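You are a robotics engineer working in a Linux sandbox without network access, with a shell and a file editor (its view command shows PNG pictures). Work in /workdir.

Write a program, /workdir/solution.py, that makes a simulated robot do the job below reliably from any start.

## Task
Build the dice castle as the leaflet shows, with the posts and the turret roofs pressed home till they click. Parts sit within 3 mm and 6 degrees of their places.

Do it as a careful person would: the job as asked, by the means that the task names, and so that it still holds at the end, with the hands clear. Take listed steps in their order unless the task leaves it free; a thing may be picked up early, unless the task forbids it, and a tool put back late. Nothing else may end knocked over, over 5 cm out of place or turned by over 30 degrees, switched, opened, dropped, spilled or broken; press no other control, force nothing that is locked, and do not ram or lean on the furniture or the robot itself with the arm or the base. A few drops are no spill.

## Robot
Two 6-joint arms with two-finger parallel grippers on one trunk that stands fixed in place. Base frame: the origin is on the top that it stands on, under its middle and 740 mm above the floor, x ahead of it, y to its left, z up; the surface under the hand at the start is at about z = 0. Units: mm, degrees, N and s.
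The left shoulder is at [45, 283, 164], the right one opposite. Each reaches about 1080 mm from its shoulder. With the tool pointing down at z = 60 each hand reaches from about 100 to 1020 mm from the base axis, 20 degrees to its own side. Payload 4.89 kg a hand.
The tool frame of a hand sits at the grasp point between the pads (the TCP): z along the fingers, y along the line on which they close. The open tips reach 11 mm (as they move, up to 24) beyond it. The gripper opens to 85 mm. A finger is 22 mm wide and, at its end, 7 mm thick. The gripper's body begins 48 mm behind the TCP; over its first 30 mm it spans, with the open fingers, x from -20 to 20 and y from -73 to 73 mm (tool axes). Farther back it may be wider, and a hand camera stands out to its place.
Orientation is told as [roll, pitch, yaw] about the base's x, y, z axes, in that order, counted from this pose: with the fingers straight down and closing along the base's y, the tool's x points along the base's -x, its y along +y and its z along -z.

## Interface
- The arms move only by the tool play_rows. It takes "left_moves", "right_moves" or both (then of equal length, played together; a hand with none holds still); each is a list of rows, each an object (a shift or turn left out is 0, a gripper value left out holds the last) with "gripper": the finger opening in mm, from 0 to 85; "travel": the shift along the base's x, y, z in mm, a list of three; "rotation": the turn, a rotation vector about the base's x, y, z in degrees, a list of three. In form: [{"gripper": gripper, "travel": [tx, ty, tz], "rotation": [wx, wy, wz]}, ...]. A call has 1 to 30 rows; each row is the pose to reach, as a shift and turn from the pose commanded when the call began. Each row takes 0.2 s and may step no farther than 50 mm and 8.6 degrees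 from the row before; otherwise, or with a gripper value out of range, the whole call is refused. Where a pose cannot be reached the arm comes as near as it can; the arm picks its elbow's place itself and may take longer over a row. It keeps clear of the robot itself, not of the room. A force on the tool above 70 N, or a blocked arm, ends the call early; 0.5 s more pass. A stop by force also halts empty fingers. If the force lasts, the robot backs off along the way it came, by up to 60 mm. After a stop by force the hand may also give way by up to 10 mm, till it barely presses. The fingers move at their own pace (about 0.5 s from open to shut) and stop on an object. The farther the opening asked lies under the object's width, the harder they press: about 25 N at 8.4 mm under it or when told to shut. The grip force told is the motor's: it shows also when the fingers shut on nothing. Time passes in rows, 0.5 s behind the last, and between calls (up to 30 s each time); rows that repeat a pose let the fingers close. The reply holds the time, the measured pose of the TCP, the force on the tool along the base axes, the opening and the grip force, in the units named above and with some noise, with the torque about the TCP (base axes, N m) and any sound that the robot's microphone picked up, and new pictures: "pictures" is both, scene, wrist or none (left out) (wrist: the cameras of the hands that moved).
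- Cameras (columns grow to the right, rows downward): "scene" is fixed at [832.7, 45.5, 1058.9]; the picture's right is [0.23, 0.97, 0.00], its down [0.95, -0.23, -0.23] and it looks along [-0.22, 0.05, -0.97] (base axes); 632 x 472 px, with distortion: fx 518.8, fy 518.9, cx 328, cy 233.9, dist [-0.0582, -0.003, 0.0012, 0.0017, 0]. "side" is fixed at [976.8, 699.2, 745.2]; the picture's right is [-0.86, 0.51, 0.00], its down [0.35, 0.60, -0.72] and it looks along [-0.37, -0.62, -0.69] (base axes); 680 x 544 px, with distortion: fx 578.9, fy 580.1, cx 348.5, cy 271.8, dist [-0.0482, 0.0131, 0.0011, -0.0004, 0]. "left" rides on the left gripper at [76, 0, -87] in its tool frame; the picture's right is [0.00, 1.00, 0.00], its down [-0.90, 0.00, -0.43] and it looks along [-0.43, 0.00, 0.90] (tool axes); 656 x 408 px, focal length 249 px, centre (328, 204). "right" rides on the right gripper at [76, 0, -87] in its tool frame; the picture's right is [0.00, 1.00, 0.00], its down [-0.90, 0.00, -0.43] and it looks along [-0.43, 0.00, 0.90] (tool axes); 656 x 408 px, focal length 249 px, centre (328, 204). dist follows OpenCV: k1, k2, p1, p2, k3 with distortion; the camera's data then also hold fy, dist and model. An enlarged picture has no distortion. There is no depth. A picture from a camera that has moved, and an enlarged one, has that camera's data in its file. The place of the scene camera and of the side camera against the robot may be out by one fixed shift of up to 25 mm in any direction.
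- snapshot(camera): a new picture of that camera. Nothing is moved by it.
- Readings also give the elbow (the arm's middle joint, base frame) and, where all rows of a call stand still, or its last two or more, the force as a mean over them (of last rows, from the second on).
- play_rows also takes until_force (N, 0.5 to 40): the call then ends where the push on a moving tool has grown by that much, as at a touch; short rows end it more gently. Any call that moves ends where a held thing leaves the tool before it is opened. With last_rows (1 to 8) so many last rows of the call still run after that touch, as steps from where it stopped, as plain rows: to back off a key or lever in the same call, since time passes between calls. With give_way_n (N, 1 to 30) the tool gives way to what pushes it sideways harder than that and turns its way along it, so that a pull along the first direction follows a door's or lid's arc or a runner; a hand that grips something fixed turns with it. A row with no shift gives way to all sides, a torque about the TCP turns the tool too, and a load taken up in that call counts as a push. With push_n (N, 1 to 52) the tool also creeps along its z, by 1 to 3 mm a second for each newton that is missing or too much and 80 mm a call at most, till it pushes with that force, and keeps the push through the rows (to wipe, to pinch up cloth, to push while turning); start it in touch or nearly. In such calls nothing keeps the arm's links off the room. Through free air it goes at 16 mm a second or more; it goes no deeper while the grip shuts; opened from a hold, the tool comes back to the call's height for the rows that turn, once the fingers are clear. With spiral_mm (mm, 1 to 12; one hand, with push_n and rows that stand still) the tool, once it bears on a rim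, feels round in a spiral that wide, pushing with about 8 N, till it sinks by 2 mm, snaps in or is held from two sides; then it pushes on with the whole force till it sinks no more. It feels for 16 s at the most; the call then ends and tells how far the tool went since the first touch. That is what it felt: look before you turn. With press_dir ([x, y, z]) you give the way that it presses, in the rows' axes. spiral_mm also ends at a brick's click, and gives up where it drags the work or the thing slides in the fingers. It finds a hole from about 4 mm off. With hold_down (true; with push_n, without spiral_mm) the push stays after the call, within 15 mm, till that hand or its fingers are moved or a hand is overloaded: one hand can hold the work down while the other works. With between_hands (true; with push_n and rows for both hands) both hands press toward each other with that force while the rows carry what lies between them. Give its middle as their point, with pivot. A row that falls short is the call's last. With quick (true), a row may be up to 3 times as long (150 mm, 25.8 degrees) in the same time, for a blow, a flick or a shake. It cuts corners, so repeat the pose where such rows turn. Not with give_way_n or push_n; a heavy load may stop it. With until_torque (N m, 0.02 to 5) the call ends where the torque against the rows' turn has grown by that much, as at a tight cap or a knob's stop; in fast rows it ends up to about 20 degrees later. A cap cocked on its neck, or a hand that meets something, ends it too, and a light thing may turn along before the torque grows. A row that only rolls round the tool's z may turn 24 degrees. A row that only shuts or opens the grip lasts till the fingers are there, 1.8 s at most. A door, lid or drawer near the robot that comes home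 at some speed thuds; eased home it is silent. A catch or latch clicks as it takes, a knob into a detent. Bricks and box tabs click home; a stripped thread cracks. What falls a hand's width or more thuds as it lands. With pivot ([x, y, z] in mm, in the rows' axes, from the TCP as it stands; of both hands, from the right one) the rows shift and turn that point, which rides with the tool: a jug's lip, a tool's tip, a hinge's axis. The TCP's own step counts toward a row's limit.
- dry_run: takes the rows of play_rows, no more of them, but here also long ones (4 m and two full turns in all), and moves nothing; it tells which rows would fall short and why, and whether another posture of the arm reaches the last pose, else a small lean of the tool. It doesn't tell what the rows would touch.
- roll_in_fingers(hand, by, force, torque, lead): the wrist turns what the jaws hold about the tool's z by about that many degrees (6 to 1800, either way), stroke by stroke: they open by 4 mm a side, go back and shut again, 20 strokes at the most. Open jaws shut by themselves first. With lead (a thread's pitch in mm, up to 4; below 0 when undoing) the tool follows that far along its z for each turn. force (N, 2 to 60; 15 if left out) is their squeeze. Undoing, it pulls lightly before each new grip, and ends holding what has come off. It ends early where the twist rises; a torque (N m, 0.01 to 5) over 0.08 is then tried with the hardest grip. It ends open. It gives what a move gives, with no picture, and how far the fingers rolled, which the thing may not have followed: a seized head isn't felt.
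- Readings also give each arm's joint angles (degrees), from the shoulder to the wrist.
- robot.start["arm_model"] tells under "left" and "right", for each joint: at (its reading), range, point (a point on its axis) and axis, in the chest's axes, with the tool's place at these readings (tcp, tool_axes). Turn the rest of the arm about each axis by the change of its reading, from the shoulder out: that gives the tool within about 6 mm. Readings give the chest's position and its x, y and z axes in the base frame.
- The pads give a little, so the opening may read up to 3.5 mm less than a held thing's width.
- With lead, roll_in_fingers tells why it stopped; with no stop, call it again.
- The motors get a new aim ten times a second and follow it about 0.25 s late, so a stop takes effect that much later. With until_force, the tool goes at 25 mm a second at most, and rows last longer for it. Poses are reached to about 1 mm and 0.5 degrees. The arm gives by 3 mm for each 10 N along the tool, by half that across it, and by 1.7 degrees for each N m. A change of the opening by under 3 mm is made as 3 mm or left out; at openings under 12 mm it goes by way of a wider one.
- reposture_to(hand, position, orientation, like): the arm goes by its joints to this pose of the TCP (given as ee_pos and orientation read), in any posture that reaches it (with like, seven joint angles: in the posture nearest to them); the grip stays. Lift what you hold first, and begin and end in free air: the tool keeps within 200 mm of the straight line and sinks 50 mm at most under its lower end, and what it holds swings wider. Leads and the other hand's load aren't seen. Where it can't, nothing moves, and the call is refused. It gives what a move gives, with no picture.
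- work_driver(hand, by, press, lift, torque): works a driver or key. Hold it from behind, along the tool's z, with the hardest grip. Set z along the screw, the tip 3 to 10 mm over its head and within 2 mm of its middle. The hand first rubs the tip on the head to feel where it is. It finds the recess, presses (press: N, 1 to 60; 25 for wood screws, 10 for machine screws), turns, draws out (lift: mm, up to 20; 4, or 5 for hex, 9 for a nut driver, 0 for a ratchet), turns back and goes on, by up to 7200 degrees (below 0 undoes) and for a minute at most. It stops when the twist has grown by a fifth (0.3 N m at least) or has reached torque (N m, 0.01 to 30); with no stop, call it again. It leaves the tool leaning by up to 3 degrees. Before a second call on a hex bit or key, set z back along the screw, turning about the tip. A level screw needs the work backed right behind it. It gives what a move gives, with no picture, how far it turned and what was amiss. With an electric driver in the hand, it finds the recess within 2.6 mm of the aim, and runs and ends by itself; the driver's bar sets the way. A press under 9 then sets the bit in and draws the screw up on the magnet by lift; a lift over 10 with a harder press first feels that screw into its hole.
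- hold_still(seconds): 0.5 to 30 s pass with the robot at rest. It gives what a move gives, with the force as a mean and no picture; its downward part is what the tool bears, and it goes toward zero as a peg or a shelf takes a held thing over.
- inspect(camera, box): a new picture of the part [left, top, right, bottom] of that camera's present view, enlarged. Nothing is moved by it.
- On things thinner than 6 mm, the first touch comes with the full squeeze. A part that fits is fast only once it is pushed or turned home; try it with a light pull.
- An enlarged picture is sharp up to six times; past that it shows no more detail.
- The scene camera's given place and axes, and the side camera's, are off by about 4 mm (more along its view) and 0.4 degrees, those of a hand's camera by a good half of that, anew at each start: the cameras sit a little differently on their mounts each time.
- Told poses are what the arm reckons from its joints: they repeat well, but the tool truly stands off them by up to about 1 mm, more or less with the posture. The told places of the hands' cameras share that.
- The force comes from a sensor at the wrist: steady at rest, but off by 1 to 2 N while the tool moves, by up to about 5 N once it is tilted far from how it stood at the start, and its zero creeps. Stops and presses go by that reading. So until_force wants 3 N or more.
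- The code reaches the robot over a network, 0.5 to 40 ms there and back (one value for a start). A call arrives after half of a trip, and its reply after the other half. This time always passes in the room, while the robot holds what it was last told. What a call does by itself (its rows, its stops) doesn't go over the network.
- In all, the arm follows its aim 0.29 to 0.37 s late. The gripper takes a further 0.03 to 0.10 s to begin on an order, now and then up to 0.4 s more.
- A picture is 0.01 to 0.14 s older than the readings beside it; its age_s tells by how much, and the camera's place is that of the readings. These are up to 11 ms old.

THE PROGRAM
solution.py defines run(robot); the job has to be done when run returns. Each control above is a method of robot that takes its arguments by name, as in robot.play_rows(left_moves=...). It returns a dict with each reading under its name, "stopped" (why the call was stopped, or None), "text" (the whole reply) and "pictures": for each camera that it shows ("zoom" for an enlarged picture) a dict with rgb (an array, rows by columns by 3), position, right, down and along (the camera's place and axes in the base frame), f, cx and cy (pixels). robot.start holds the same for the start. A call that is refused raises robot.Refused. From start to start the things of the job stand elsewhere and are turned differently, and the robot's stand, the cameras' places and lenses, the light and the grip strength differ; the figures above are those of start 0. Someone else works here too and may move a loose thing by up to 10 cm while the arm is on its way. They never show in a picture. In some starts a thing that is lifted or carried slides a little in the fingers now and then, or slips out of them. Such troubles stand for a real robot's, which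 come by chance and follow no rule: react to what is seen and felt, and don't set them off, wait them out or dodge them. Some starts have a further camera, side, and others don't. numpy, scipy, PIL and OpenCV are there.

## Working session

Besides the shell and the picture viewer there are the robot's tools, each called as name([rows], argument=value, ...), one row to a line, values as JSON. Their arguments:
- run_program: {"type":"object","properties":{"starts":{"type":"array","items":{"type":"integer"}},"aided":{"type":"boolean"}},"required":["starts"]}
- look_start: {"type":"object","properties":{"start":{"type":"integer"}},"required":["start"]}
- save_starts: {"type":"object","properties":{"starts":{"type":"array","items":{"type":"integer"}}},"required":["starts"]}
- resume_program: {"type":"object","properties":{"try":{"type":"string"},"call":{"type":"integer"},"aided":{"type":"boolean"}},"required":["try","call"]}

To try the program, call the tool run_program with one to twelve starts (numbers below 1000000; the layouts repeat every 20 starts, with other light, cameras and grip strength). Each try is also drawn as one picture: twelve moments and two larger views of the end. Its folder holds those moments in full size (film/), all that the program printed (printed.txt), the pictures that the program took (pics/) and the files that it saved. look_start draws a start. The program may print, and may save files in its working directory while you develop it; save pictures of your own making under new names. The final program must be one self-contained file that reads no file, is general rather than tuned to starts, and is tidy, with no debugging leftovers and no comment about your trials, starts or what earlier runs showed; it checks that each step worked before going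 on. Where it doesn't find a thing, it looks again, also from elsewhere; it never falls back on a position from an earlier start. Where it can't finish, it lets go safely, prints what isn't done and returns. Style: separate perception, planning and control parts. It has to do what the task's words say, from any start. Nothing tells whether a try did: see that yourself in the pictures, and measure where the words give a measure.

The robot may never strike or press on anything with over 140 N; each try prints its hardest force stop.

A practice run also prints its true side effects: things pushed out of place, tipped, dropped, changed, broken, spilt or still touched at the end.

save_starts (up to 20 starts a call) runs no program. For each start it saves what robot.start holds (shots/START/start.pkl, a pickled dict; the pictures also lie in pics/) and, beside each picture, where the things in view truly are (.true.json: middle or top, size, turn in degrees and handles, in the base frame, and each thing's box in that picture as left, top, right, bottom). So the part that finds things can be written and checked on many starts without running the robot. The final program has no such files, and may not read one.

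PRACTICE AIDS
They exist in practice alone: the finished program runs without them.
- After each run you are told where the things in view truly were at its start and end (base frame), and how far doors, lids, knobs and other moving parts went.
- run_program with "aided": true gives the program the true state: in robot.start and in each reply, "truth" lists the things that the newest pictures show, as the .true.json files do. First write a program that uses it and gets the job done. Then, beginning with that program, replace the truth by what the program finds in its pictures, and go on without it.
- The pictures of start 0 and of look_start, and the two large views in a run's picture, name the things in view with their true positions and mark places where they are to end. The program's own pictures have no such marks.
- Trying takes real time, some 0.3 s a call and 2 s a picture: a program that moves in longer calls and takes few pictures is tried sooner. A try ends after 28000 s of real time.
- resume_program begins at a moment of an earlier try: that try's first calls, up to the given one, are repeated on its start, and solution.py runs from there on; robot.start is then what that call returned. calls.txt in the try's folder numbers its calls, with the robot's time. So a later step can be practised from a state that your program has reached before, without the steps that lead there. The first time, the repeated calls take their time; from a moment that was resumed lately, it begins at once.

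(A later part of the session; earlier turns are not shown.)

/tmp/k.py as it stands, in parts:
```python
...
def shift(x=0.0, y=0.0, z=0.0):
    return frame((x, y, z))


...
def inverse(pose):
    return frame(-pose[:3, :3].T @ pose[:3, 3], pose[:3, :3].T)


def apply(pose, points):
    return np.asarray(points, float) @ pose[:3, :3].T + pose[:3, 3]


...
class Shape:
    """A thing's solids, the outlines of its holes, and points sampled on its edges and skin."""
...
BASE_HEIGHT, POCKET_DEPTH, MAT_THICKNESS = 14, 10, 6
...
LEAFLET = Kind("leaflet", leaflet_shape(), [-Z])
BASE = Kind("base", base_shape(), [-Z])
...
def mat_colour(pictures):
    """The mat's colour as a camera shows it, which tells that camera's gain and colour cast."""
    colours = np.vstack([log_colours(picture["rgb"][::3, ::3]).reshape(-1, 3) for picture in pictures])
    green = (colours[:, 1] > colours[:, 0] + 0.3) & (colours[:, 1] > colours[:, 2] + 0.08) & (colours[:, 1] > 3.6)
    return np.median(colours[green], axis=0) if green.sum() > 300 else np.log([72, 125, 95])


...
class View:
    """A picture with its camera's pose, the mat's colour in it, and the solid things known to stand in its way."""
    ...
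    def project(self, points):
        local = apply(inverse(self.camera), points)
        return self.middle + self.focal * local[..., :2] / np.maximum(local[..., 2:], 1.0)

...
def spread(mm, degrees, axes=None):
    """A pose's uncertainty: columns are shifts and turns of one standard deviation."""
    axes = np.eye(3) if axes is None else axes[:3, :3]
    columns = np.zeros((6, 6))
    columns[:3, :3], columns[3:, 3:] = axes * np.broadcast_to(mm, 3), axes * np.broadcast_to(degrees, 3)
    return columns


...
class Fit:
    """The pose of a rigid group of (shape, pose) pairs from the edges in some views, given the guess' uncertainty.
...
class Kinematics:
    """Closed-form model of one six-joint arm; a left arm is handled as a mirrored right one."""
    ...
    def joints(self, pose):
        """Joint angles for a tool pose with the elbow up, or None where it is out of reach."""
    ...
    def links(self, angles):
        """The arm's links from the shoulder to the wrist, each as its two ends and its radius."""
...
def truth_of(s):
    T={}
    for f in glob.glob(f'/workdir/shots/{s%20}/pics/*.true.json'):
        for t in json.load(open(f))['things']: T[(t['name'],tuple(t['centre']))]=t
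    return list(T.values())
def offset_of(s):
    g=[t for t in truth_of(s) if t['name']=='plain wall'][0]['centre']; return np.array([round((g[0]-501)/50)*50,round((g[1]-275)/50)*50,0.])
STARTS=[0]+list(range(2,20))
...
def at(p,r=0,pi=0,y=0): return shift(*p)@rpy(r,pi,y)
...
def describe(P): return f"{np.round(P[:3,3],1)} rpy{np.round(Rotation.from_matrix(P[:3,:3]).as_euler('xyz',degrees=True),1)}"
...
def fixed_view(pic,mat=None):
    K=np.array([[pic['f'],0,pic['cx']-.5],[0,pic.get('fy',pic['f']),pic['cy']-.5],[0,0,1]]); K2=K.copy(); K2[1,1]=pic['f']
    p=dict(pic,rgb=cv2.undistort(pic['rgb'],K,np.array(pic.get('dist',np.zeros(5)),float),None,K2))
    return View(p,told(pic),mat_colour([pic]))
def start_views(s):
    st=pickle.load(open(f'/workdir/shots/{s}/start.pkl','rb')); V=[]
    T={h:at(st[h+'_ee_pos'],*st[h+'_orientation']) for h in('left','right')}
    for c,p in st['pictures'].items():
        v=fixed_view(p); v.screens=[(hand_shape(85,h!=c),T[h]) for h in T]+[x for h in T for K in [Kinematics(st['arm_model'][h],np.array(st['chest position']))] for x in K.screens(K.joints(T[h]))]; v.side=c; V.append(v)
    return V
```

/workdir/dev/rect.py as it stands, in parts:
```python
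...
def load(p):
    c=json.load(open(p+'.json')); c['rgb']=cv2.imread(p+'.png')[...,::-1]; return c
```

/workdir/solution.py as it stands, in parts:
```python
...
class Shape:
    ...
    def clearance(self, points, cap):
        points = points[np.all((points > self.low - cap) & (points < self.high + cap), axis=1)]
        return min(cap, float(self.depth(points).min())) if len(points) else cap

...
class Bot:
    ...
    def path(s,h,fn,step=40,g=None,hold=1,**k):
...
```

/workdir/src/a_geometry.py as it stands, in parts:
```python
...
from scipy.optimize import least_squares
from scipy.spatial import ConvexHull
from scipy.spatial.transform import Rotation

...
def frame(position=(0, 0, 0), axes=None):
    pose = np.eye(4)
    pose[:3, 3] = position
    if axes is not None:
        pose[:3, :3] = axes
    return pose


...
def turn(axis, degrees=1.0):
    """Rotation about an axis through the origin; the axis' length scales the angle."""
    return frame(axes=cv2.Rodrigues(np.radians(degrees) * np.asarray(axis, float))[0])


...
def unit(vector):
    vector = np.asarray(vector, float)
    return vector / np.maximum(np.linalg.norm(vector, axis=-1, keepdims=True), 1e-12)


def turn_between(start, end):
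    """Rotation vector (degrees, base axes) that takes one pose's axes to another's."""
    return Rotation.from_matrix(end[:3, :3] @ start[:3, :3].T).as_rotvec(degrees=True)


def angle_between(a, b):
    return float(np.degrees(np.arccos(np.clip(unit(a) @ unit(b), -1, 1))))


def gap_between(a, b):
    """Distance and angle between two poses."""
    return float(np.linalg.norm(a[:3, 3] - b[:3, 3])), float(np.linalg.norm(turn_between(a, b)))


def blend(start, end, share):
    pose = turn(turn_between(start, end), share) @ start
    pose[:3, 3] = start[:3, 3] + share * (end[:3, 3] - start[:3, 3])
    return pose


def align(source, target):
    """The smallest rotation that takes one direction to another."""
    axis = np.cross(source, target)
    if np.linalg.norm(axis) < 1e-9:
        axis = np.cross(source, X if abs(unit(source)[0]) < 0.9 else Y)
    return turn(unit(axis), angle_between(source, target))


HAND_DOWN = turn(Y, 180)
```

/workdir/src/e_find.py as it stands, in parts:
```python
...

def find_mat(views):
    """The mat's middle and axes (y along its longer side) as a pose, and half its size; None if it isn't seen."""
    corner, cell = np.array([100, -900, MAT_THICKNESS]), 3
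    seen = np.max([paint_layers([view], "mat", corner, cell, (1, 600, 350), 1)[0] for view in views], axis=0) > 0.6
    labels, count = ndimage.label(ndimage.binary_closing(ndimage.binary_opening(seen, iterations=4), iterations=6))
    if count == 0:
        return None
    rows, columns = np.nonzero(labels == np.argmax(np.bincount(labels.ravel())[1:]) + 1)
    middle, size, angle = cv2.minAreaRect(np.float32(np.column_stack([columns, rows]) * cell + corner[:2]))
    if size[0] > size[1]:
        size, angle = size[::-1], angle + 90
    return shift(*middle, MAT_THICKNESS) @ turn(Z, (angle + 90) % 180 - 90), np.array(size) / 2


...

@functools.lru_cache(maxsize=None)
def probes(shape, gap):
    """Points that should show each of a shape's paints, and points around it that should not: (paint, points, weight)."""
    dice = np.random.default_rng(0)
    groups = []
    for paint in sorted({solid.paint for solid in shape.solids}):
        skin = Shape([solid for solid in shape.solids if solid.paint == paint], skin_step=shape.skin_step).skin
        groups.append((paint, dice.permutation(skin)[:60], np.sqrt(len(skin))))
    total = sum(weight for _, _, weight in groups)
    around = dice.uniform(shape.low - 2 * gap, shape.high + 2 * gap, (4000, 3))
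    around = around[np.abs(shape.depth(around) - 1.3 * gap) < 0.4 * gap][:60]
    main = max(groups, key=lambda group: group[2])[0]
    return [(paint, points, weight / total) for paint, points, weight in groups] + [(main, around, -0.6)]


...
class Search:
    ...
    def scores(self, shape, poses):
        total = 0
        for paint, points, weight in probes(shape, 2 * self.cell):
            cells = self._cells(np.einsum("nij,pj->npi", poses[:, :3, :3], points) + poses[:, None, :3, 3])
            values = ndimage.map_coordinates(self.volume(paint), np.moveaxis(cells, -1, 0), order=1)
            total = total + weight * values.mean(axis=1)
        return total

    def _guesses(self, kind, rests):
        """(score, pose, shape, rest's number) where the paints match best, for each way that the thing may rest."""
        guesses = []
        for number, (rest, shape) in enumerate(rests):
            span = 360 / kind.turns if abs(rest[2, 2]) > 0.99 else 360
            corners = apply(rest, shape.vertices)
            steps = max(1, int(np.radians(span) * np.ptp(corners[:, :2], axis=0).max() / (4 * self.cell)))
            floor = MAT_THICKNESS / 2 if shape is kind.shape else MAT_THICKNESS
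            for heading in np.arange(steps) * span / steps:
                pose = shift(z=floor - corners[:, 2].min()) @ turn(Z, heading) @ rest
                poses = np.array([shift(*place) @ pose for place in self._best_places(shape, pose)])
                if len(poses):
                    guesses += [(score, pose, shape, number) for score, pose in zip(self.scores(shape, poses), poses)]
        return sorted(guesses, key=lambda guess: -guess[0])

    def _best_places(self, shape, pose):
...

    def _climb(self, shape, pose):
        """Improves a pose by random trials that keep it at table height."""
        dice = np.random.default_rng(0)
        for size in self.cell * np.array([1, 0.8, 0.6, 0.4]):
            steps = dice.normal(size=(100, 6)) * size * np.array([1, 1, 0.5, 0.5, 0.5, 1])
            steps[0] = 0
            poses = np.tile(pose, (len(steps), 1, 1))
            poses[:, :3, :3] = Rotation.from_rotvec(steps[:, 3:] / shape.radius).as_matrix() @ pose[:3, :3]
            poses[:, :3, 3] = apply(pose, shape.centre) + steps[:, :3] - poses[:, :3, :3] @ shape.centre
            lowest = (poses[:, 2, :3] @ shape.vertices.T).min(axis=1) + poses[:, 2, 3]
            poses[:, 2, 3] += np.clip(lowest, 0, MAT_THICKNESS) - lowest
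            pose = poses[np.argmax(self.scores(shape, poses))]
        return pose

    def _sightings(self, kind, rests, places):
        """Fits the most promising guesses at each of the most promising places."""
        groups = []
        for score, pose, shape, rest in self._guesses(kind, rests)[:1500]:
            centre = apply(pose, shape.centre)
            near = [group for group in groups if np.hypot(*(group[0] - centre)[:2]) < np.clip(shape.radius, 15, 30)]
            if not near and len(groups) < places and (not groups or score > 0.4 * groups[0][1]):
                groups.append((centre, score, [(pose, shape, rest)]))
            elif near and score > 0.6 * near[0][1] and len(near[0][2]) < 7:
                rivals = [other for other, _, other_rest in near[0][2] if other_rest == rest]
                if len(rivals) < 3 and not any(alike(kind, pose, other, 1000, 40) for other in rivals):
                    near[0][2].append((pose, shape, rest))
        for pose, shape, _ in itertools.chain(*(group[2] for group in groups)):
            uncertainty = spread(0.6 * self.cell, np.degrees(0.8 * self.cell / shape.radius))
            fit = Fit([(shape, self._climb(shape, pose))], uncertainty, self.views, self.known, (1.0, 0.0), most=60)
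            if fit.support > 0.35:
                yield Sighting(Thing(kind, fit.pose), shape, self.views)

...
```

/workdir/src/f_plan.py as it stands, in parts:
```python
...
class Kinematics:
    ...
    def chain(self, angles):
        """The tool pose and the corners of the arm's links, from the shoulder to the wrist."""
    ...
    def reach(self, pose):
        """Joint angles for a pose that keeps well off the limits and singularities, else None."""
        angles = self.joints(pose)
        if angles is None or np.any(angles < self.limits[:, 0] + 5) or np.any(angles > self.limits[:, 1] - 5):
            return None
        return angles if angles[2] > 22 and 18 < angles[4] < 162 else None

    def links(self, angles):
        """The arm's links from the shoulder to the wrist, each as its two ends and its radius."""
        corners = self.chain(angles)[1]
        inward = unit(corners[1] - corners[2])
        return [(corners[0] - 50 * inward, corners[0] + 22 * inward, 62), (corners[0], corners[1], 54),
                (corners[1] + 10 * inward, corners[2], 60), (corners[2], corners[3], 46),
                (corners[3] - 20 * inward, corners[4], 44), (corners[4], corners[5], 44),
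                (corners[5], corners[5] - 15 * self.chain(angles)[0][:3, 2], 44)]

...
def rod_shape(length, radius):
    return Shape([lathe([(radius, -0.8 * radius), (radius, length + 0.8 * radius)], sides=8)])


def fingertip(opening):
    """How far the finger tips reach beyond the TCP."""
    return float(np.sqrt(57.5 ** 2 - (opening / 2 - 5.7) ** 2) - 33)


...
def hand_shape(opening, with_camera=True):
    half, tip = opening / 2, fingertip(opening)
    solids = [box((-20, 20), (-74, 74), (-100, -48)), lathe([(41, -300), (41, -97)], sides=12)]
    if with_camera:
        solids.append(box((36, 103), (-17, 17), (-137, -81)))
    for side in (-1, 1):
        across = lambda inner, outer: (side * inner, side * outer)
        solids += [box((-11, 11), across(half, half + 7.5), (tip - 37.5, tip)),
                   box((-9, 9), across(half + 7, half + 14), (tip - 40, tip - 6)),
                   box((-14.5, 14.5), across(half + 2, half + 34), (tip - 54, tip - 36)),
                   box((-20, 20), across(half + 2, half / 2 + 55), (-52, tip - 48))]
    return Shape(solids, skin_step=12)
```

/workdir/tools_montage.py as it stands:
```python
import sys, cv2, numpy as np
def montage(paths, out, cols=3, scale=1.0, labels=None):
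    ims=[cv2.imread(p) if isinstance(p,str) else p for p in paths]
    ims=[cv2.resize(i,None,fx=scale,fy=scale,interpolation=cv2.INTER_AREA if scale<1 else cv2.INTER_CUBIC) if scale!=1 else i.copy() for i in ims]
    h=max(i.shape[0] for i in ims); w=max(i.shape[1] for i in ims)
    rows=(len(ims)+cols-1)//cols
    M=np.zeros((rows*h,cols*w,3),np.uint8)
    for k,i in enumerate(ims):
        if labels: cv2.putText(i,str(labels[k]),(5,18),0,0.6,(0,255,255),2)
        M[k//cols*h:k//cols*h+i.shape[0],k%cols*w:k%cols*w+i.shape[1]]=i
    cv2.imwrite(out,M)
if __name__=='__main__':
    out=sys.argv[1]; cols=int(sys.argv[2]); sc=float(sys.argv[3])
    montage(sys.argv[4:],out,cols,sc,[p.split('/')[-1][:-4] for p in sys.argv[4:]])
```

View /workdir/m1.png

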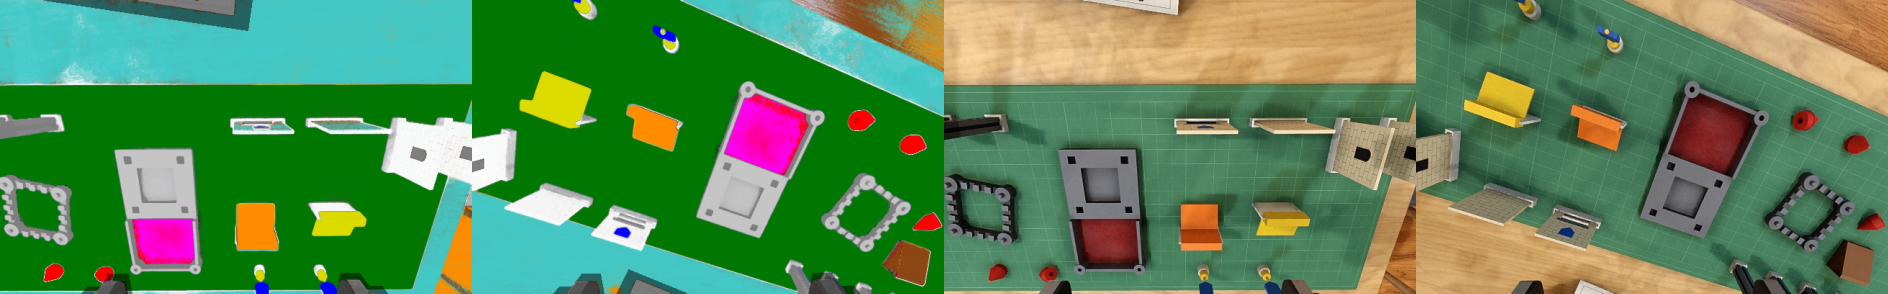

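```bash
cd /workdir; cat > /tmp/t.py <<'E'
exec(open('/tmp/k.py').read())
from scipy.spatial import cKDTree
LF=pickle.load(open('dev/leaflets.pkl','rb'))
st=pickle.load(open('shots/0/start.pkl','rb')); K={h:Kinematics(st['arm_model'][h],np.array(st['chest position'])) for h in('left','right')}
fine=Shape(LEAFLET.shape.solids,skin_step=3).skin
def axisdist(h,T,P):
    q=K[h].joints(T)
    if q is None: return None
    t=cKDTree(apply(P,fine)); L=K[h].links(q)
    return [int(t.query(np.linspace(a,b,60))[0].min()) for a,b,r in L[:2]]
for s in (0,2,3,8,14,18):
    L=pickle.load(open(f'runs/007_start{s}/log.pkl','rb'))
    v0=start_views(s)[0]; v1=fixed_view(L[-1]['pic'])
    # register scene on the base
    B=shift(*(offset_of(s)+[583.3,34.7,20])); 
    f=Fit([(BASE.shape,B)],spread((10,10,6),.3),[v1]); v0.camera=v1.camera=inverse(f.motion)@v1.camera
    u=spread((10,10,1),(.1,.1,2)); a=Fit([(LEAFLET.shape,LF[s])],u,[v0]); b=Fit([(LEAFLET.shape,LF[s])],u,[v1])
    print(s,describe(a.pose),describe(b.pose),'park',axisdist('left',at([480,500,340]),b.pose))
for s in STARTS:
    o=offset_of(s); T=truth_of(s); org=[t for t in T if 'orange' in t['name']][0]['centre']
    print(s,'banner',axisdist('left',at(o+[730,285,70]),LF[s]),'win',axisdist('left',at(o+[530,420,120],y=90),LF[s]),'org',axisdist('left',at(np.array(org)+[0,0,15]),LF[s]),'| R castle',axisdist('right',at(o+[620,70,130]),LF[s]),'R socket',axisdist('right',at(o+[717,82,90]),LF[s]),'L socket',axisdist('left',at(o+[717,82,90]),LF[s]),'R roof',axisdist('right',at(o+[735,-108,30]),LF[s]))
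E
python /tmp/t.py
```

```text
0 [351.3 119.8   1.1] rpy[ 0.  -0.1 10.1] [357.4 122.    1.5] rpy[ 0.  -0.   8.4] park [84, 66]
2 [355.5 101.    0.8] rpy[ 0. -0. 14.] [367.8 103.5   0.8] rpy[ 0.  -0.1 10.7] park [82, 67]
3 [403.8 139.6   0.5] rpy[-0.   0.  -2.5] [404.1 141.4   1. ] rpy[-0.   0.  -2.5] park [151, 145]
8 [354.3  87.9   0.8] rpy[ 0.  -0.  -6.8] [354.4  87.8   0.7] rpy[ 0.  -0.  -6.9] park [121, 112]
14 [379.8 155.9   1.2] rpy[ 0.  -0.  11.8] [379.  156.3   1. ] rpy[ 0.  -0.  11.9] park [97, 81]
18 [315.9 -39.7   1.1] rpy[-0.  -0.1 -1.1] [316.  -43.5   1.2] rpy[ 0. -0. -1.] park [133, 133]
0 banner [151, 48] win [115, 73] org [118, 34] | R castle [337, 197] R socket [329, 124] L socket [177, 73] R roof [294, 164]
2 banner [129, 31] win [89, 55] org [109, 45] | R castle [328, 188] R socket [321, 113] L socket [164, 47] R roof [285, 147]
3 banner [189, 74] win [149, 108] org [154, 70] | R castle [351, 124] R socket None L socket [222, 97] R roof [313, 147]
4 banner [156, 57] win [124, 85] org [119, 43] | R castle [346, 209] R socket [339, 139] L socket [178, 80] R roof [304, 185]
5 banner [193, 148] win [166, 166] org [217, 156] | R castle [270, 161] R socket [267, 92] L socket [231, 131] R roof [247, 101]
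6 banner [155, 52] win [117, 79] org [172, 92] | R castle [299, 170] R socket [291, 109] L socket [180, 73] R roof [257, 149]
7 banner [188, 99] win [148, 127] org [172, 99] | R castle [310, 160] R socket [305, 80] L socket [230, 111] R roof [277, 112]
8 banner [168, 78] win [125, 95] org [189, 118] | R castle [329, 106] R socket None L socket [210, 108] R roof [291, 133]
9 banner [164, 70] win [121, 89] org [134, 62] | R castle [356, 178] R socket [348, 118] L socket [203, 97] R roof [318, 199]
10 banner [212, 114] win [168, 142] org [236, 160] | R castle [341, 146] R socket [334, 41] L socket [251, 142] R roof [302, 129]
11 banner [172, 68] win [134, 98] org [145, 56] | R castle [313, 180] R socket [306, 115] L socket [196, 88] R roof [271, 156]
12 banner [157, 73] win [115, 91] org [181, 104] | R castle [288, 113] R socket [282, 22] L socket [199, 90] R roof [253, 87]
13 banner [165, 63] win [125, 94] org [148, 52] | R castle [341, 200] R socket [335, 122] L socket [200, 79] R roof [300, 153]
14 banner [160, 65] win [132, 93] org [151, 79] | R castle [379, 235] R socket [371, 159] L socket [182, 89] R roof [336, 209]
15 banner [186, 85] win [153, 119] org [200, 128] | R castle [369, 227] R socket [362, 151] L socket [208, 107] R roof [327, 199]
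16 banner [217, 113] win [178, 155] org [244, 155] | R castle [259, 135] R socket [252, 81] L socket [254, 126] R roof [217, 115]
17 banner [139, 65] win [101, 85] org [101, 78] | R castle [316, 183] R socket [312, 109] L socket [180, 61] R roof [279, 129]
18 banner [175, 129] win [149, 145] org [152, 142] | R castle [195, 92] R socket [191, 40] L socket [212, 113] R roof [169, 36]
19 banner [148, 48] win [101, 61] org [162, 89] | R castle [376, 175] R socket [367, 84] L socket [172, 80] R roof [336, 181]
```

```bash
cd /workdir; python - <<'E'
s=open('src/f_plan.py').read()
a=s.index("    def links(self"); b=s.index("@functools.lru_cache(maxsize=None)\ndef rod_shape")
s=s[:a].rstrip()+"\n\n\n"+s[b:]
s=s.replace("return Shape(solids, skin_step=12)","return Shape(solids, skin_step=10)")
s+='''

class Body:
    """An arm at some joint angles: its links as rows of balls, its hand, and the thing in it (posed in the tool)."""

    BALLS = (3, 11, 3, 11, 4, 3, 2)
    UPPER_ARM, WRIST = np.s_[:14], np.s_[28:]

    def __init__(self, kinematics, angles, opening, load=None):
        self.kinematics, self.angles, self.opening, self.load = kinematics, angles, opening, load
        self.tool, (shoulder, upper, elbow, fore, knuckle, wrist) = kinematics.chain(angles)
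        inward = unit(upper - elbow)
        self.links = [(shoulder - 50 * inward, shoulder + 22 * inward, 62), (shoulder, upper, 62),
                      (upper + 10 * inward, elbow, 60), (elbow, fore, 46), (fore - 20 * inward, knuckle, 44),
                      (knuckle, wrist, 44), (wrist, wrist - 15 * self.tool[:3, 2], 44)]
        self.centres = np.vstack([start + np.outer(np.arange(count) / (count - 1), end - start)
                                  for (start, end, _), count in zip(self.links, self.BALLS)])
        self.radii = np.repeat([radius for _, _, radius in self.links], self.BALLS)
        self.solids = [(hand_shape(round(opening)), self.tool)] + ([(load.shape, self.tool @ load.pose)] if load else [])

    def at(self, pose):
        """The same arm with its tool at that pose, or None where it can't reach."""
        angles = self.kinematics.reach(pose)
        return None if angles is None else self.bent(angles)

    def bent(self, angles):
        return Body(self.kinematics, angles, self.opening, self.load)

    def holding(self, opening, load=None):
        return Body(self.kinematics, self.angles, opening, load)

    @functools.cached_property
    def skin(self):
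        return np.vstack([apply(pose, shape.skin) for shape, pose in self.solids])

    def screens(self, own_camera=False):
        """The arm as (shape, pose) pairs that stand in a camera's way."""
        rods = [(rod_shape(round(float(np.linalg.norm(end - start))), radius), shift(*start) @ align(Z, end - start))
                for start, end, radius in self.links]
        return [(hand_shape(round(self.opening), not own_camera), self.tool)] + rods

    def gap_to(self, other, cap):
        """The free distance to the other arm; links keep farther apart than hands."""
        links = np.min(cdist(self.centres, other.centres) - self.radii[:, None] - other.radii)
        if links > 400:
            return cap
        hands = [np.min(cdist(a.skin[::3], b.centres) - b.radii) for a, b in ((self, other), (other, self))]
        tips = [shape.clearance(apply(inverse(pose), other.skin), cap + 5) for shape, pose in self.solids]
        return min(links - 30, min(hands) - 20, min(tips) - 5)


class Room:
    """What an arm has to keep clear of: the table, the things on it, and the other arm."""

    def __init__(self, mat, leaflet, things, other=None):
        self.mat, self.other = mat, other
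        self.board = apply(leaflet.pose, leaflet.shape.skin) if leaflet else np.full((1, 3), 1e4)
        self.points = np.vstack([apply(thing.pose, thing.shape.skin) for thing in things] + [self.board])
        self.tree, self.board_tree = cKDTree(self.points), cKDTree(self.board)

    def gap_of(self, shape, pose, cap):
        """The free distance (at most cap) between a posed shape and the table or anything on it."""
        corners = apply(pose, shape.vertices)
        low, high = corners.min(axis=0) - cap, corners.max(axis=0) + cap
        gap = min(cap, np.min(corners[:, 2] - self.mat.height(corners)) + 0.7) if low[2] < MAT_THICKNESS else cap
        near = self.points[np.all((self.points > low) & (self.points < high), axis=1)]
        return shape.clearance(apply(inverse(pose), near), gap) if gap > 0 else gap

    def gap(self, body, cap):
        """The free distance (at most cap) round an arm, less the extra room that its links need."""
        centres, radii = body.centres[body.UPPER_ARM.stop:], body.radii[body.UPPER_ARM.stop:]
        distances = np.minimum(self.tree.query(centres, distance_upper_bound=80 + cap)[0], centres[:, 2] - MAT_THICKNESS)
        hand, own = apply(body.tool, body.solids[0][0].vertices), np.s_[:body.WRIST.start + 3]
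        gap = min(cap, np.min(distances - radii) - 10, np.min(cdist(hand, body.centres[own]) - body.radii[own]))
        for shape, pose in body.solids:
            gap = self.gap_of(shape, pose, gap) if gap > 0 else gap
        return min(gap, body.gap_to(self.other, gap)) if self.other and gap > 0 else gap

    def brush(self, body):
        """How far the upper arm comes into the room that it should leave to the leaflet."""
        distances = self.board_tree.query(body.centres[body.UPPER_ARM], distance_upper_bound=100)[0]
        return max(0.0, np.max(body.radii[body.UPPER_ARM] + 8 - distances))

    def passable(self, body, corners, margin=14):
        """Whether joint-wise moves through these corners keep the margin, or near the ends what the ends have."""
        ends = [body.bent(corners[0]), body.bent(corners[-1])]
        gaps, brush = [self.gap(end, margin) for end in ends], max(self.brush(end) for end in ends)
        stops = [start + share * (end - start) for start, end in zip(corners, corners[1:])
                 for share in np.linspace(0, 1, int(np.abs(end - start) @ JOINT_LEVERS / 16) + 2)]
        for index in np.random.default_rng(0).permutation(len(stops)):
            moved = body.bent(stops[index])
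            need = min([margin] + [gap + 0.15 * max(gap_between(moved.tool, end.tool)[0] - 15, 0)
                                   for gap, end in zip(gaps, ends)]) - 1.5
            if self.brush(moved) > brush + 3 or self.gap(moved, margin) < need:
                return False
        return True

    def route(self, body, goal):
        """Joint angles to go through, from where the arm is to the goal pose; None if no way is found."""
        end = body.kinematics.reach(goal)
        if end is None:
            return None
        raised = lambda pose, z: body.kinematics.reach(shift(z=max(z - pose[2, 3], 0)) @ pose)
        top = max(body.tool[2, 3], goal[2, 3])
        ways = [[]] + [[raised(body.tool, z), raised(goal, z)] for z in (top, top + 50, top + 120, top + 200)]
        dice = np.random.default_rng(0)
        for _ in range(60):
            first, last = (raised(pose, pose[2, 3] + dice.uniform(0, 200)) for pose in (body.tool, goal))
            middle = (body.angles + end) / 2 + dice.normal(size=6) * (12, 12, 15, 25, 25, 50) - (0, 10, 5, 0, 0, 0)
            ways.append([first, body.kinematics.reach(body.kinematics.chain(middle)[0]), last])
        for way in ways:
            corners = [body.angles] + [corner for corner in way if corner is not None] + [end]
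            if self.passable(body, corners):
                return corners
        return None


JOINT_LEVERS = np.radians([600, 550, 450, 250, 200, 90])    # about how far the hand moves for a degree of each
'''
open('src/f_plan.py','w').write(s)

s=open('src/a_geometry.py').read()
s=s.replace("from scipy.spatial import ConvexHull\n","from scipy.spatial import ConvexHull, cKDTree\nfrom scipy.spatial.distance import cdist\n")
open('src/a_geometry.py','w').write(s)

s=open('src/e_find.py').read()
s=s.replace('''def find_mat(views):
    """The mat's middle and axes (y along its longer side) as a pose, and half its size; None if it isn't seen."""''','''class Mat(collections.namedtuple("Mat", "pose half")):
    """The mat's middle and axes (y along its longer side), and half its size."""

    def height(self, points, border=5):
        """The height of what lies under points: the mat, taken a border wider, or the table."""
        return MAT_THICKNESS * np.all(np.abs(apply(inverse(self.pose), points)[..., :2]) < self.half + border, axis=-1)

    def spot(self, x, y, z=0.0):
        """A point given in shares of the half size from the middle, and a height above the mat."""
        return apply(self.pose, (*(self.half * (x, y)), z))


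def find_mat(views):
    """The mat, or None if it isn't seen."""''')
s=s.replace("return shift(*middle, MAT_THICKNESS) @ turn(Z, (angle + 90) % 180 - 90), np.array(size) / 2","return Mat(shift(*middle, MAT_THICKNESS) @ turn(Z, (angle + 90) % 180 - 90), np.array(size) / 2)")
# probes: the part alone, also when it stands in its holder
s=s.replace("for place in self._best_places(shape, pose)])","for place in self._best_places(kind.shape, pose)])")
s=s.replace("guesses += [(score, pose, shape, number) for score, pose in zip(self.scores(shape, poses), poses)]","scores = self.scores(kind.shape, poses)\n                    guesses += [(score, pose, shape, number) for score, pose in zip(scores, poses)]")
s=s.replace("centre = apply(pose, shape.centre)\n            near = [group for group in groups if np.hypot(*(group[0] - centre)[:2]) < np.clip(shape.radius, 15, 30)]","centre = apply(pose, kind.shape.centre)\n            near = [group for group in groups if np.hypot(*(group[0] - centre)[:2]) < min(kind.shape.radius, 30)]")
s=s.replace("def _climb(self, shape, pose):","def _climb(self, kind, shape, pose):").replace("self._climb(shape, pose)","self._climb(kind, shape, pose)").replace("pose = poses[np.argmax(self.scores(shape, poses))]","pose = poses[np.argmax(self.scores(kind.shape, poses))]")
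s=s.replace("steps = dice.normal(size=(100, 6)) * size * np.array([1, 1, 0.5, 0.5, 0.5, 1])","steps = dice.normal(size=(100, 6)) * size * np.array([1, 1, 0.5, lean, lean, 1])")
s=s.replace("        dice = np.random.default_rng(0)\n        for size in self.cell","        dice, lean = np.random.default_rng(0), 0.5 if shape is kind.shape else 0.1\n        for size in self.cell")
open('src/e_find.py','w').write(s)
E
cat > src/g_choose.py <<'E'


# ======================================================================================
# Planning: how to hold a part, how to get it to its seat, and where to look from
# ======================================================================================

Hold = collections.namedtuple("Hold", "width opening tool cost")        # tool: the tool's pose in the part's frame
Reach = collections.namedtuple("Reach", "side hold pose cost")          # pose: the part's, as the hand meets it
HOVER = 55                                                              # how far from a grip the hand stops to look


@functools.lru_cache(maxsize=None)
def holds(kind):
    """Every way to hold a part: each grip at each lean and depth, with the camera on either side."""
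    found = []
    for (rank, grip), lean, side in itertools.product(enumerate(kind.grips), range(-165, 181, 15), (1, -1)):
        opening = min(grip.width + 14, 85)
        pointing, closing = apply(turn(grip.closing, lean), grip.pointing), side * np.asarray(grip.closing)
        for shallow, depth in enumerate(grip.depths):
            tool = frame(grip.middle + (depth - fingertip(grip.width)) * pointing,
                         np.column_stack([np.cross(closing, pointing), closing, pointing]))
            if hand_shape(opening).clearance(apply(inverse(tool), kind.shape.skin), 5) > 4:
                found.append(Hold(grip.width, opening, tool, rank + 0.4 * shallow + 0.1 * abs(lean) / 90))
    return found


def lean_cost(tool):
    return (np.degrees(np.arccos(np.clip(-tool[..., 2, 2], -1, 1))) / 55) ** 2


def posture_cost(room, body):
    """Straining postures cost more; one that may touch the leaflet is the last resort."""
    brush = room.brush(body)
    strain = max(abs(body.angles[5]) - 100, 0) / 100 + max(45 - body.angles[2], 0) / 30
    return strain + (0.15 * brush if brush < 8 else 12 + 0.3 * brush if brush < 45 else np.inf)


class Meetings:
    """The ways in which the hands can meet a part at a pose (or its twins), to take it or to leave it there."""

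    def __init__(self, room, bodies, kind, pose, rise, preferred=None):
        self.room, self.bodies, self.kind, self.rise = room, bodies, kind, rise
        if kind.turns > 4 and abs(pose[2, 2]) < 0.9:        # a round thing on its side: start with y level
            pose = pose @ turn(Z, np.degrees(np.arctan2(pose[2, 1], pose[2, 0])))
        self.twins = np.array([pose @ symmetry for symmetry in kind.symmetries])
        self.costs = np.array([lean_cost(self.twins @ hold.tool) for hold in holds(kind)])
        if preferred is not None:
            self.costs += [0.002 * gap_between(twin, preferred)[1] for twin in self.twins]
        self._best = {}

    def bound(self, index):
        return self.costs[index].min()

    def best(self, side, index):
        """The cheapest Reach for a hand with the hold of that number, or None."""
        if (side, index) not in self._best:
            best = None
            for twin in np.argsort(self.costs[index]):
                if self.costs[index, twin] > (best.cost - 0.2 if best else 3.2):
                    break
                cost = self.costs[index, twin] + self.effort(side, holds(self.kind)[index], self.twins[twin])
                if cost < (best.cost if best else np.inf):
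                    best = Reach(side, holds(self.kind)[index], self.twins[twin], cost)
            self._best[side, index] = best
        return self._best[side, index]

    def effort(self, side, hold, pose):
        """The cost of the posture; infinite unless the open hand can come and go and the part can rise freely."""
        tool = pose @ hold.tool
        if self.room.gap_of(hand_shape(hold.width), tool, 2) < 1.4:
            return np.inf
        costs = []
        for opening, stop in ((hold.opening, tool), (hold.opening, tool @ shift(z=-HOVER)),
                              (hold.width, shift(z=self.rise) @ tool), (hold.width, shift(z=self.rise / 2) @ tool),
                              (hold.opening, tool @ shift(z=-12)), (hold.opening, tool @ shift(z=-30))):
            body = self.bodies[side].holding(opening).at(stop)
            gap = self.room.gap(body, 6) if body else 0
            if gap < 1.4:
                return np.inf
            costs.append(posture_cost(self.room, body) + 0.08 * (6 - gap))
        return max(costs)


Plan = collections.namedtuple("Plan", "cost take give receive leave", defaults=(None, None, None))


def plan_carry(source, target, limit=np.inf):
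    """One hand takes the part and leaves it at the target."""
    best, options = None, holds(source.kind)
    bounds = [hold.cost + source.bound(index) + target.bound(index) for index, hold in enumerate(options)]
    for index, side in itertools.product(np.argsort(bounds), source.bodies):
        if bounds[index] >= (best.cost if best else limit):
            break
        take = source.best(side, index)
        leave = take and target.best(side, index)
        if leave and (cost := take.cost + leave.cost + take.hold.cost) < (best.cost if best else limit):
            best = Plan(cost, take, leave=leave)
    return best


def plan_regrip(source, target, stopovers):
    """One hand puts the part down at a stopover, from which it can be carried to the target."""
    best = None
    for stopover in itertools.islice(stopovers, 150):
        limit = best.cost - 3 if best else np.inf
        onward = plan_carry(stopover, target, limit)
        first = onward and plan_carry(source, stopover, limit - onward.cost)
        if first:
            best = first._replace(cost=first.cost + onward.cost + 3)
    return best


def plan_handover(source, target, room, spots):
    """One hand takes the part and hands it to the other in free air, which leaves it at the target."""
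    kind, bodies = source.kind, source.bodies
    reaches = lambda meetings: sorted(filter(None, itertools.starmap(
        meetings.best, itertools.product(bodies, range(len(holds(kind)))))), key=lambda r: r.cost + r.hold.cost)
    pairs = [(take.cost + take.hold.cost + leave.cost + leave.hold.cost, take, leave)
             for take, leave in itertools.product(reaches(source)[:60], reaches(target)[:60]) if take.side != leave.side]
    for cost, take, leave in sorted(pairs, key=lambda pair: pair[0])[:400]:
        for symmetry in kind.symmetries:
            giving = take.hold._replace(tool=symmetry @ take.hold.tool)
            pose = hands_agree(giving, leave.hold) and meeting_pose(room, bodies, take.side, giving, leave, spots)
            if isinstance(pose, np.ndarray):
                return Plan(cost + 3, take, take._replace(pose=pose @ symmetry), leave._replace(pose=pose), leave)
    return None


def hands_agree(giving, taking):
    """Whether two hands can hold a part together, and come and go, without touching."""
    if angle_between(giving.tool[:3, 2], taking.tool[:3, 2]) < 70:
        return False
    shapes = hand_shape(giving.opening), hand_shape(taking.opening)
    return all(shapes[0].clearance(apply(shift(z=a) @ inverse(giving.tool) @ taking.tool @ shift(z=-b), shapes[1].skin),
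                                   10) > 7.5 for a, b in ((0, 0), (20, 0), (0, 20)))


def meeting_pose(room, bodies, side, giving, leave, spots):
    """A part's pose in free air at which both hands can hold it, coming from above and from their own sides."""
    a, b = -giving.tool[:3, 2], -leave.hold.tool[:3, 2]
    across = unit(a - b)
    up = unit(a + b + 1e-3 * giving.tool[:3, 0])
    upright = frame(axes=np.array([np.cross(across, up), across, up]))
    options = []
    for spot, heading, lean in itertools.product(spots, (0, 30, -30, 60, -60), (0, -30, 30, -60)):
        pose = shift(*spot) @ turn(Y, lean) @ turn(Z, heading + (0 if side == "left" else 180)) @ upright
        pair = [[bodies[hand].holding(hold.opening).at(pose @ hold.tool @ shift(z=-back)) for back in (0, HOVER)]
                for hand, hold in ((side, giving), (leave.side, leave.hold))]
        every = pair[0] + pair[1]
        if all(every) and all(room.gap(body, 25) > 24 for body in every) and pair[0][0].gap_to(pair[1][0], 5) > 2:
            options.append((sum(posture_cost(room, body) + lean_cost(body.tool) for body in every), len(options), pose))
    return min(options)[2] if options else None


def viewpoints(body, mount, target, directions, distances):
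    """Postures (the easiest first) that put the camera at these directions and distances from a target.

    The target then shows in the part of the picture that the fingers leave free.
    """
    options = []
    for (rank, direction), (step, distance) in itertools.product(enumerate(directions), enumerate(distances)):
        for dip, roll in itertools.product((4, 15, 26), range(0, 360, 30)):
            camera = shift(*(target + distance * direction)) @ align(Z, -direction) @ turn(Z, roll) @ turn(X, -dip)
            tool = camera @ inverse(mount)
            angles = body.kinematics.reach(tool) if tool[2, 2] < 0.1 else None
            if angles is not None:
                travel = np.abs(angles - body.angles) @ JOINT_LEVERS
                options.append((lean_cost(tool) + travel / 700 + 0.3 * (rank + step), len(options), angles))
    return (body.bent(angles) for _, _, angles in sorted(options))


def bearing(azimuth, elevation):
    return apply(turn(Z, azimuth) @ turn(Y, -elevation), X)
E
cat > src/h_control.py <<'E'


# ======================================================================================
# Control: one arm with its gripper and camera
# ======================================================================================

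class Setback(Exception):
    """Something did not go as planned; the job looks again and retries."""


def camera_pose(picture):
    axes = np.column_stack([picture["right"], picture["down"], picture["along"]])
    return frame(picture["position"], Rotation.from_matrix(axes).as_matrix())


def fixed_view(picture, screens):
    """The view of a camera that stands in the room, freed of its distortion."""
    lens = np.array([[picture["f"], 0, picture["cx"] - 0.5], [0, picture["f"], picture["cy"] - 0.5], [0, 0, 1]])
    rgb = cv2.undistort(picture["rgb"], lens, np.array(picture.get("dist", np.zeros(5)), float))
    return View({**picture, "rgb": rgb}, camera_pose(picture), mat_colour([picture]), screens)


def eased(rows):
    """Shares of the way, row by row, that start and end gently; rows is the count needed at full speed."""
    count = int(np.ceil(rows)) + 2
    speeds = np.minimum(np.minimum(np.arange(count) + 1, count - np.arange(count)) / 2.5, 1)
    return np.cumsum(speeds) / speeds.sum()


class Link:
    """The calls to the robot, and its latest readings."""

    def __init__(self, robot):
        self.robot, self.readings = robot, robot.start

    def call(self, name, **arguments):
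        try:
            reply = getattr(self.robot, name)(**arguments)
        except self.robot.Refused as refusal:
            raise Setback(f"the robot refused a call: {refusal}") from refusal
        if "left_ee_pos" in reply:
            self.readings = reply
        return reply


class Arm:
    """Rows are reckoned from the measured pose, so each move also takes up the error that the last one left."""

    ROW_MM, ROW_DEGREES = 44, 7.6

    def __init__(self, link, side):
        self.link, self.side, start = link, side, link.readings
        self.kinematics = Kinematics(start["arm_model"][side], np.array(start["chest position"]))
        picture = start["pictures"][side]
        self.mount = inverse(self.pose) @ camera_pose(picture)
        self.lens = View(picture, np.eye(4), None)
        self.mat_colour = mat_colour([picture])
        self.load = None        # the Thing in the fingers, posed in the tool's frame

    def reading(self, name):
        return self.link.readings[f"{self.side}_{name}"]

    @property
    def pose(self):
        axes = Rotation.from_euler("xyz", self.reading("orientation"), degrees=True).as_matrix()
        return frame(self.reading("ee_pos"), axes) @ HAND_DOWN

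    @property
    def body(self):
        angles = self.kinematics.joints(self.pose)
        angles = np.delete(self.reading("joint angles"), 2) if angles is None else angles
        return Body(self.kinematics, angles, float(np.clip(self.reading("width"), 0, 85)), self.load)

    def play(self, poses, opening=None, **options):
        origin = self.pose
        rows = [{"travel": (pose[:3, 3] - origin[:3, 3]).tolist(), "rotation": turn_between(origin, pose).tolist()}
                for pose in poses]
        if opening is not None:
            rows[0]["gripper"] = float(opening)
        reply = self.link.call("play_rows", **{f"{self.side}_moves": rows}, **options)
        if self.load and self.reading("width") < 1:
            name, self.load = self.load.kind.name, None
            raise Setback(f"the {name} left the fingers")
        if reply["stopped"] and not options:
            raise Setback(f"the {self.side} arm was stopped: {reply['stopped']}")
        return reply

    def _rows(self, path):
        """Eased rows along a path, which gives a pose for each share of the way."""
        shares = np.linspace(0, 1, 25)
        poses = [path(share) for share in shares]
        steps = [max(mm / self.ROW_MM, degrees / self.ROW_DEGREES) + 1e-6
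                 for mm, degrees in map(gap_between, poses, poses[1:])]
        progress = np.concatenate([[0], np.cumsum(steps)])
        legs = int(progress[-1] // 18) + 1
        return [[path(np.interp((leg + share) / legs * progress[-1], progress, shares))
                 for share in eased(progress[-1] / legs)] for leg in range(legs)]

    def follow(self, corners, opening=None):
        """Moves joint-wise through the corners of a route."""
        rows = []
        for start, end in zip(corners, corners[1:]):
            if np.abs(end - start).max() > 0.05:
                for leg in self._rows(lambda share: self.kinematics.chain(start + share * (end - start))[0]):
                    if rows and (len(rows) + len(leg) > 29 or max(gap_between(self.pose, p)[1] for p in leg) > 170):
                        self.play(rows, opening)
                        rows = []
                    rows += leg
        self.play(rows or [self.pose], opening)

    def line(self, goal, opening=None):
        start = self.pose
        for leg in self._rows(lambda share: blend(start, goal, share)):
            self.play(leg, opening)

    def settle(self, goal, point=(0, 0, 0), within=0.25):
        """Goes to a pose nearby and works off the joints' friction, judged at a point of the tool's frame."""
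        self.line(goal)
        for _ in range(4):
            if np.linalg.norm((apply(goal, point) - apply(self.pose, point))[:2]) < within:
                break
            self.play([goal])

    def feel(self, goal, newtons):
        """Moves straight toward a pose till something pushes back; returns the reply."""
        start = self.pose
        count = int(np.clip(gap_between(start, goal)[0] / 5, 2, 29))
        return self.play([blend(start, goal, (row + 1) / count) for row in range(count)], until_force=newtons)

    def press(self, newtons, rows=8, **options):
        """Pushes straight down with a force; returns the reply."""
        return self.play([self.pose] * rows, push_n=newtons, press_dir=[0, 0, -1], **options)

    def grip(self, opening):
        self.play([self.pose] * 2, opening)
        return self.reading("width")

    def look(self, points, screens):
        """An enlarged picture that holds these points, as far as they are in the camera's view."""
        tool, lens = self.pose, self.lens
        pixels = np.clip(lens.project(apply(inverse(tool @ self.mount), points)), 0, lens.size)
        low, high = pixels.min(axis=0), pixels.max(axis=0)
        size = lens.size * np.clip(np.max((high - low + 12) / lens.size), 1 / 6, 1)
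        corner = np.clip((low + high - size) / 2, 0, lens.size - size)
        box = [int(value) for value in (*corner, *np.minimum(np.ceil(corner + size), lens.size))]
        picture = self.link.call("inspect", camera=self.side, box=box)["pictures"]["zoom"]
        view = View(picture, tool @ self.mount, self.mat_colour, self.body.screens(own_camera=True)[:1] + screens)
        view.side, view.tool = self.side, tool
        return view
E
grep -n "Refused" -r runs/*/solution.py | head -3; cat runs/006_start10/printed.txt | head -20; python - <<'E'
import pickle
st=pickle.load(open('/workdir/shots/0/start.pkl','rb')); print(st['text'][:1500])
E
```

```text
at t 9.2 [604.7, -34.2, 32.2] [0.0, -0.4, -22.9] err [0.8 0.9 0.2] [-0.2 -0.4  0.1] F [0.1, 0.2, 0.3] w 29.5 0.2
grip t 10.8 [604.7, -34.2, 32.3] [0.0, -0.4, -22.9]  F [0.3, 0.5, 0.4] w 8.8 24.9
 t 12.4 [604.8, -34.2, 52.0] [0.0, -0.4, -22.9]  F [-0.7, -0.7, -0.5] w 8.8 25.0
at t 52.7 [615.1, -165.0, 35.4] [0.1, 0.1, -0.1] err [0.1 0.  0.4] [ 0.1  0.1 -0.1] F [0.5, -0.3, 0.6] w 65.7 0.1
grip t 54.3 [615.1, -165.0, 35.6] [0.0, 0.0, -0.1]  F [0.5, 0.2, 3.0] w 50.0 24.7
 t 56.0 [614.8, -165.1, 54.7] [0.0, 0.1, -0.1]  F [0.1, -0.2, -0.5] w 50.0 24.9
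at t 99.2 [650.1, 274.8, 90.4] [-0.1, -0.2, 90.1] err [ 0.1 -0.2  0.4] [ 0.2 -0.1  0.1] F [-0.2, 0.1, -0.4] w 30.0 0.1
grip t 100.9 [650.1, 274.8, 90.5] [-0.1, -0.2, 90.1]  F [-0.2, 0.4, 0.1] w 9.9 24.5
 t 102.5 [649.9, 274.7, 109.6] [-0.1, -0.2, 90.1]  F [-0.1, -0.3, -0.4] w 9.9 24.9
at t 142.2 [614.8, 384.4, 89.6] [-0.2, 0.0, 90.0] err [-0.2 -0.6 -0.4] [-0.  -0.2  0. ] F [-0.2, 0.8, 0.0] w 30.4 0.1
grip t 144.0 [614.8, 384.4, 90.0] [-0.2, -0.1, 90.0]  F [-0.2, -0.1, 1.4] w 9.9 25.0
 t 145.7 [614.5, 384.2, 109.7] [-0.2, 0.0, 90.0]  F [-0.9, -0.1, -0.7] w 9.9 24.9
at t 186.3 [730.2, 285.1, 85.2] [-0.2, -0.4, 90.3] err [0.2 0.1 0.2] [ 0.4 -0.2  0.3] F [-0.3, 0.1, 1.2] w 30.4 0.1
grip t 188.0 [730.2, 285.1, 85.1] [-0.2, -0.4, 90.3]  F [-1.1, 0.0, 0.6] w 4.8 22.1
 t 189.6 [730.1, 285.0, 104.4] [-0.1, -0.4, 90.4]  F [0.0, 0.0, 0.3] w 4.8 22.6
at t 230.7 [501.7, 275.4, 115.8] [0.1, 0.3, 90.1] err [-0.3  0.4  0.8] [-0.3  0.1  0.1] F [-0.6, 0.2, -0.3] w 30.0 0.0
grip t 232.5 [501.6, 275.4, 115.7] [0.3, 0.3, 90.1]  F [-0.8, -0.1, 0.0] w 3.2 20.4
 t 234.2 [502.1, 275.3, 135.4] [-0.1, 0.4, 90.1]  F [0.1, -0.8, -1.0] w 3.2 20.8
  STOPPED stopped in row 1 (left hand): the force on the tool changed by as much as was asked; the commanded pose now lies on the row's line, as far along as the tool got
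134.86856818199158
t: 0.0
left_ee_pos: [577.6, 229.1, 351.0]
left_orientation: [0.0, -0.1, 0.0]
left_wrist_force: [0.0, 0.0, 0.0]
left_ft_torque: [0.0, 0.0, 0.0]
left_width: 85.1
left_gripper_force: 0.1
left_joint angles: [6.2, 5.7, 0.0, 83.4, 89.3, 90.0, 6.2]
left_elbow: [101.0, 408.1, 587.1]
right_ee_pos: [522.8, -203.3, 244.2]
right_orientation: [0.0, 0.0, 0.0]
right_wrist_force: [0.0, 0.0, 0.0]
right_ft_torque: [0.0, 0.0, 0.0]
right_width: 85.1
right_gripper_force: 0.0
right_joint angles: [9.9, 2.0, 0.0, 103.1, 105.1, 90.0, 9.9]
right_elbow: [73.1, -411.2, 588.7]
chest position: [0.1, -0.1, 164.0]
chest axes: [[1.0, 0.0, 0.0], [0.0, 1.0, 0.0], [0.0, 0.0, 1.0]]
```

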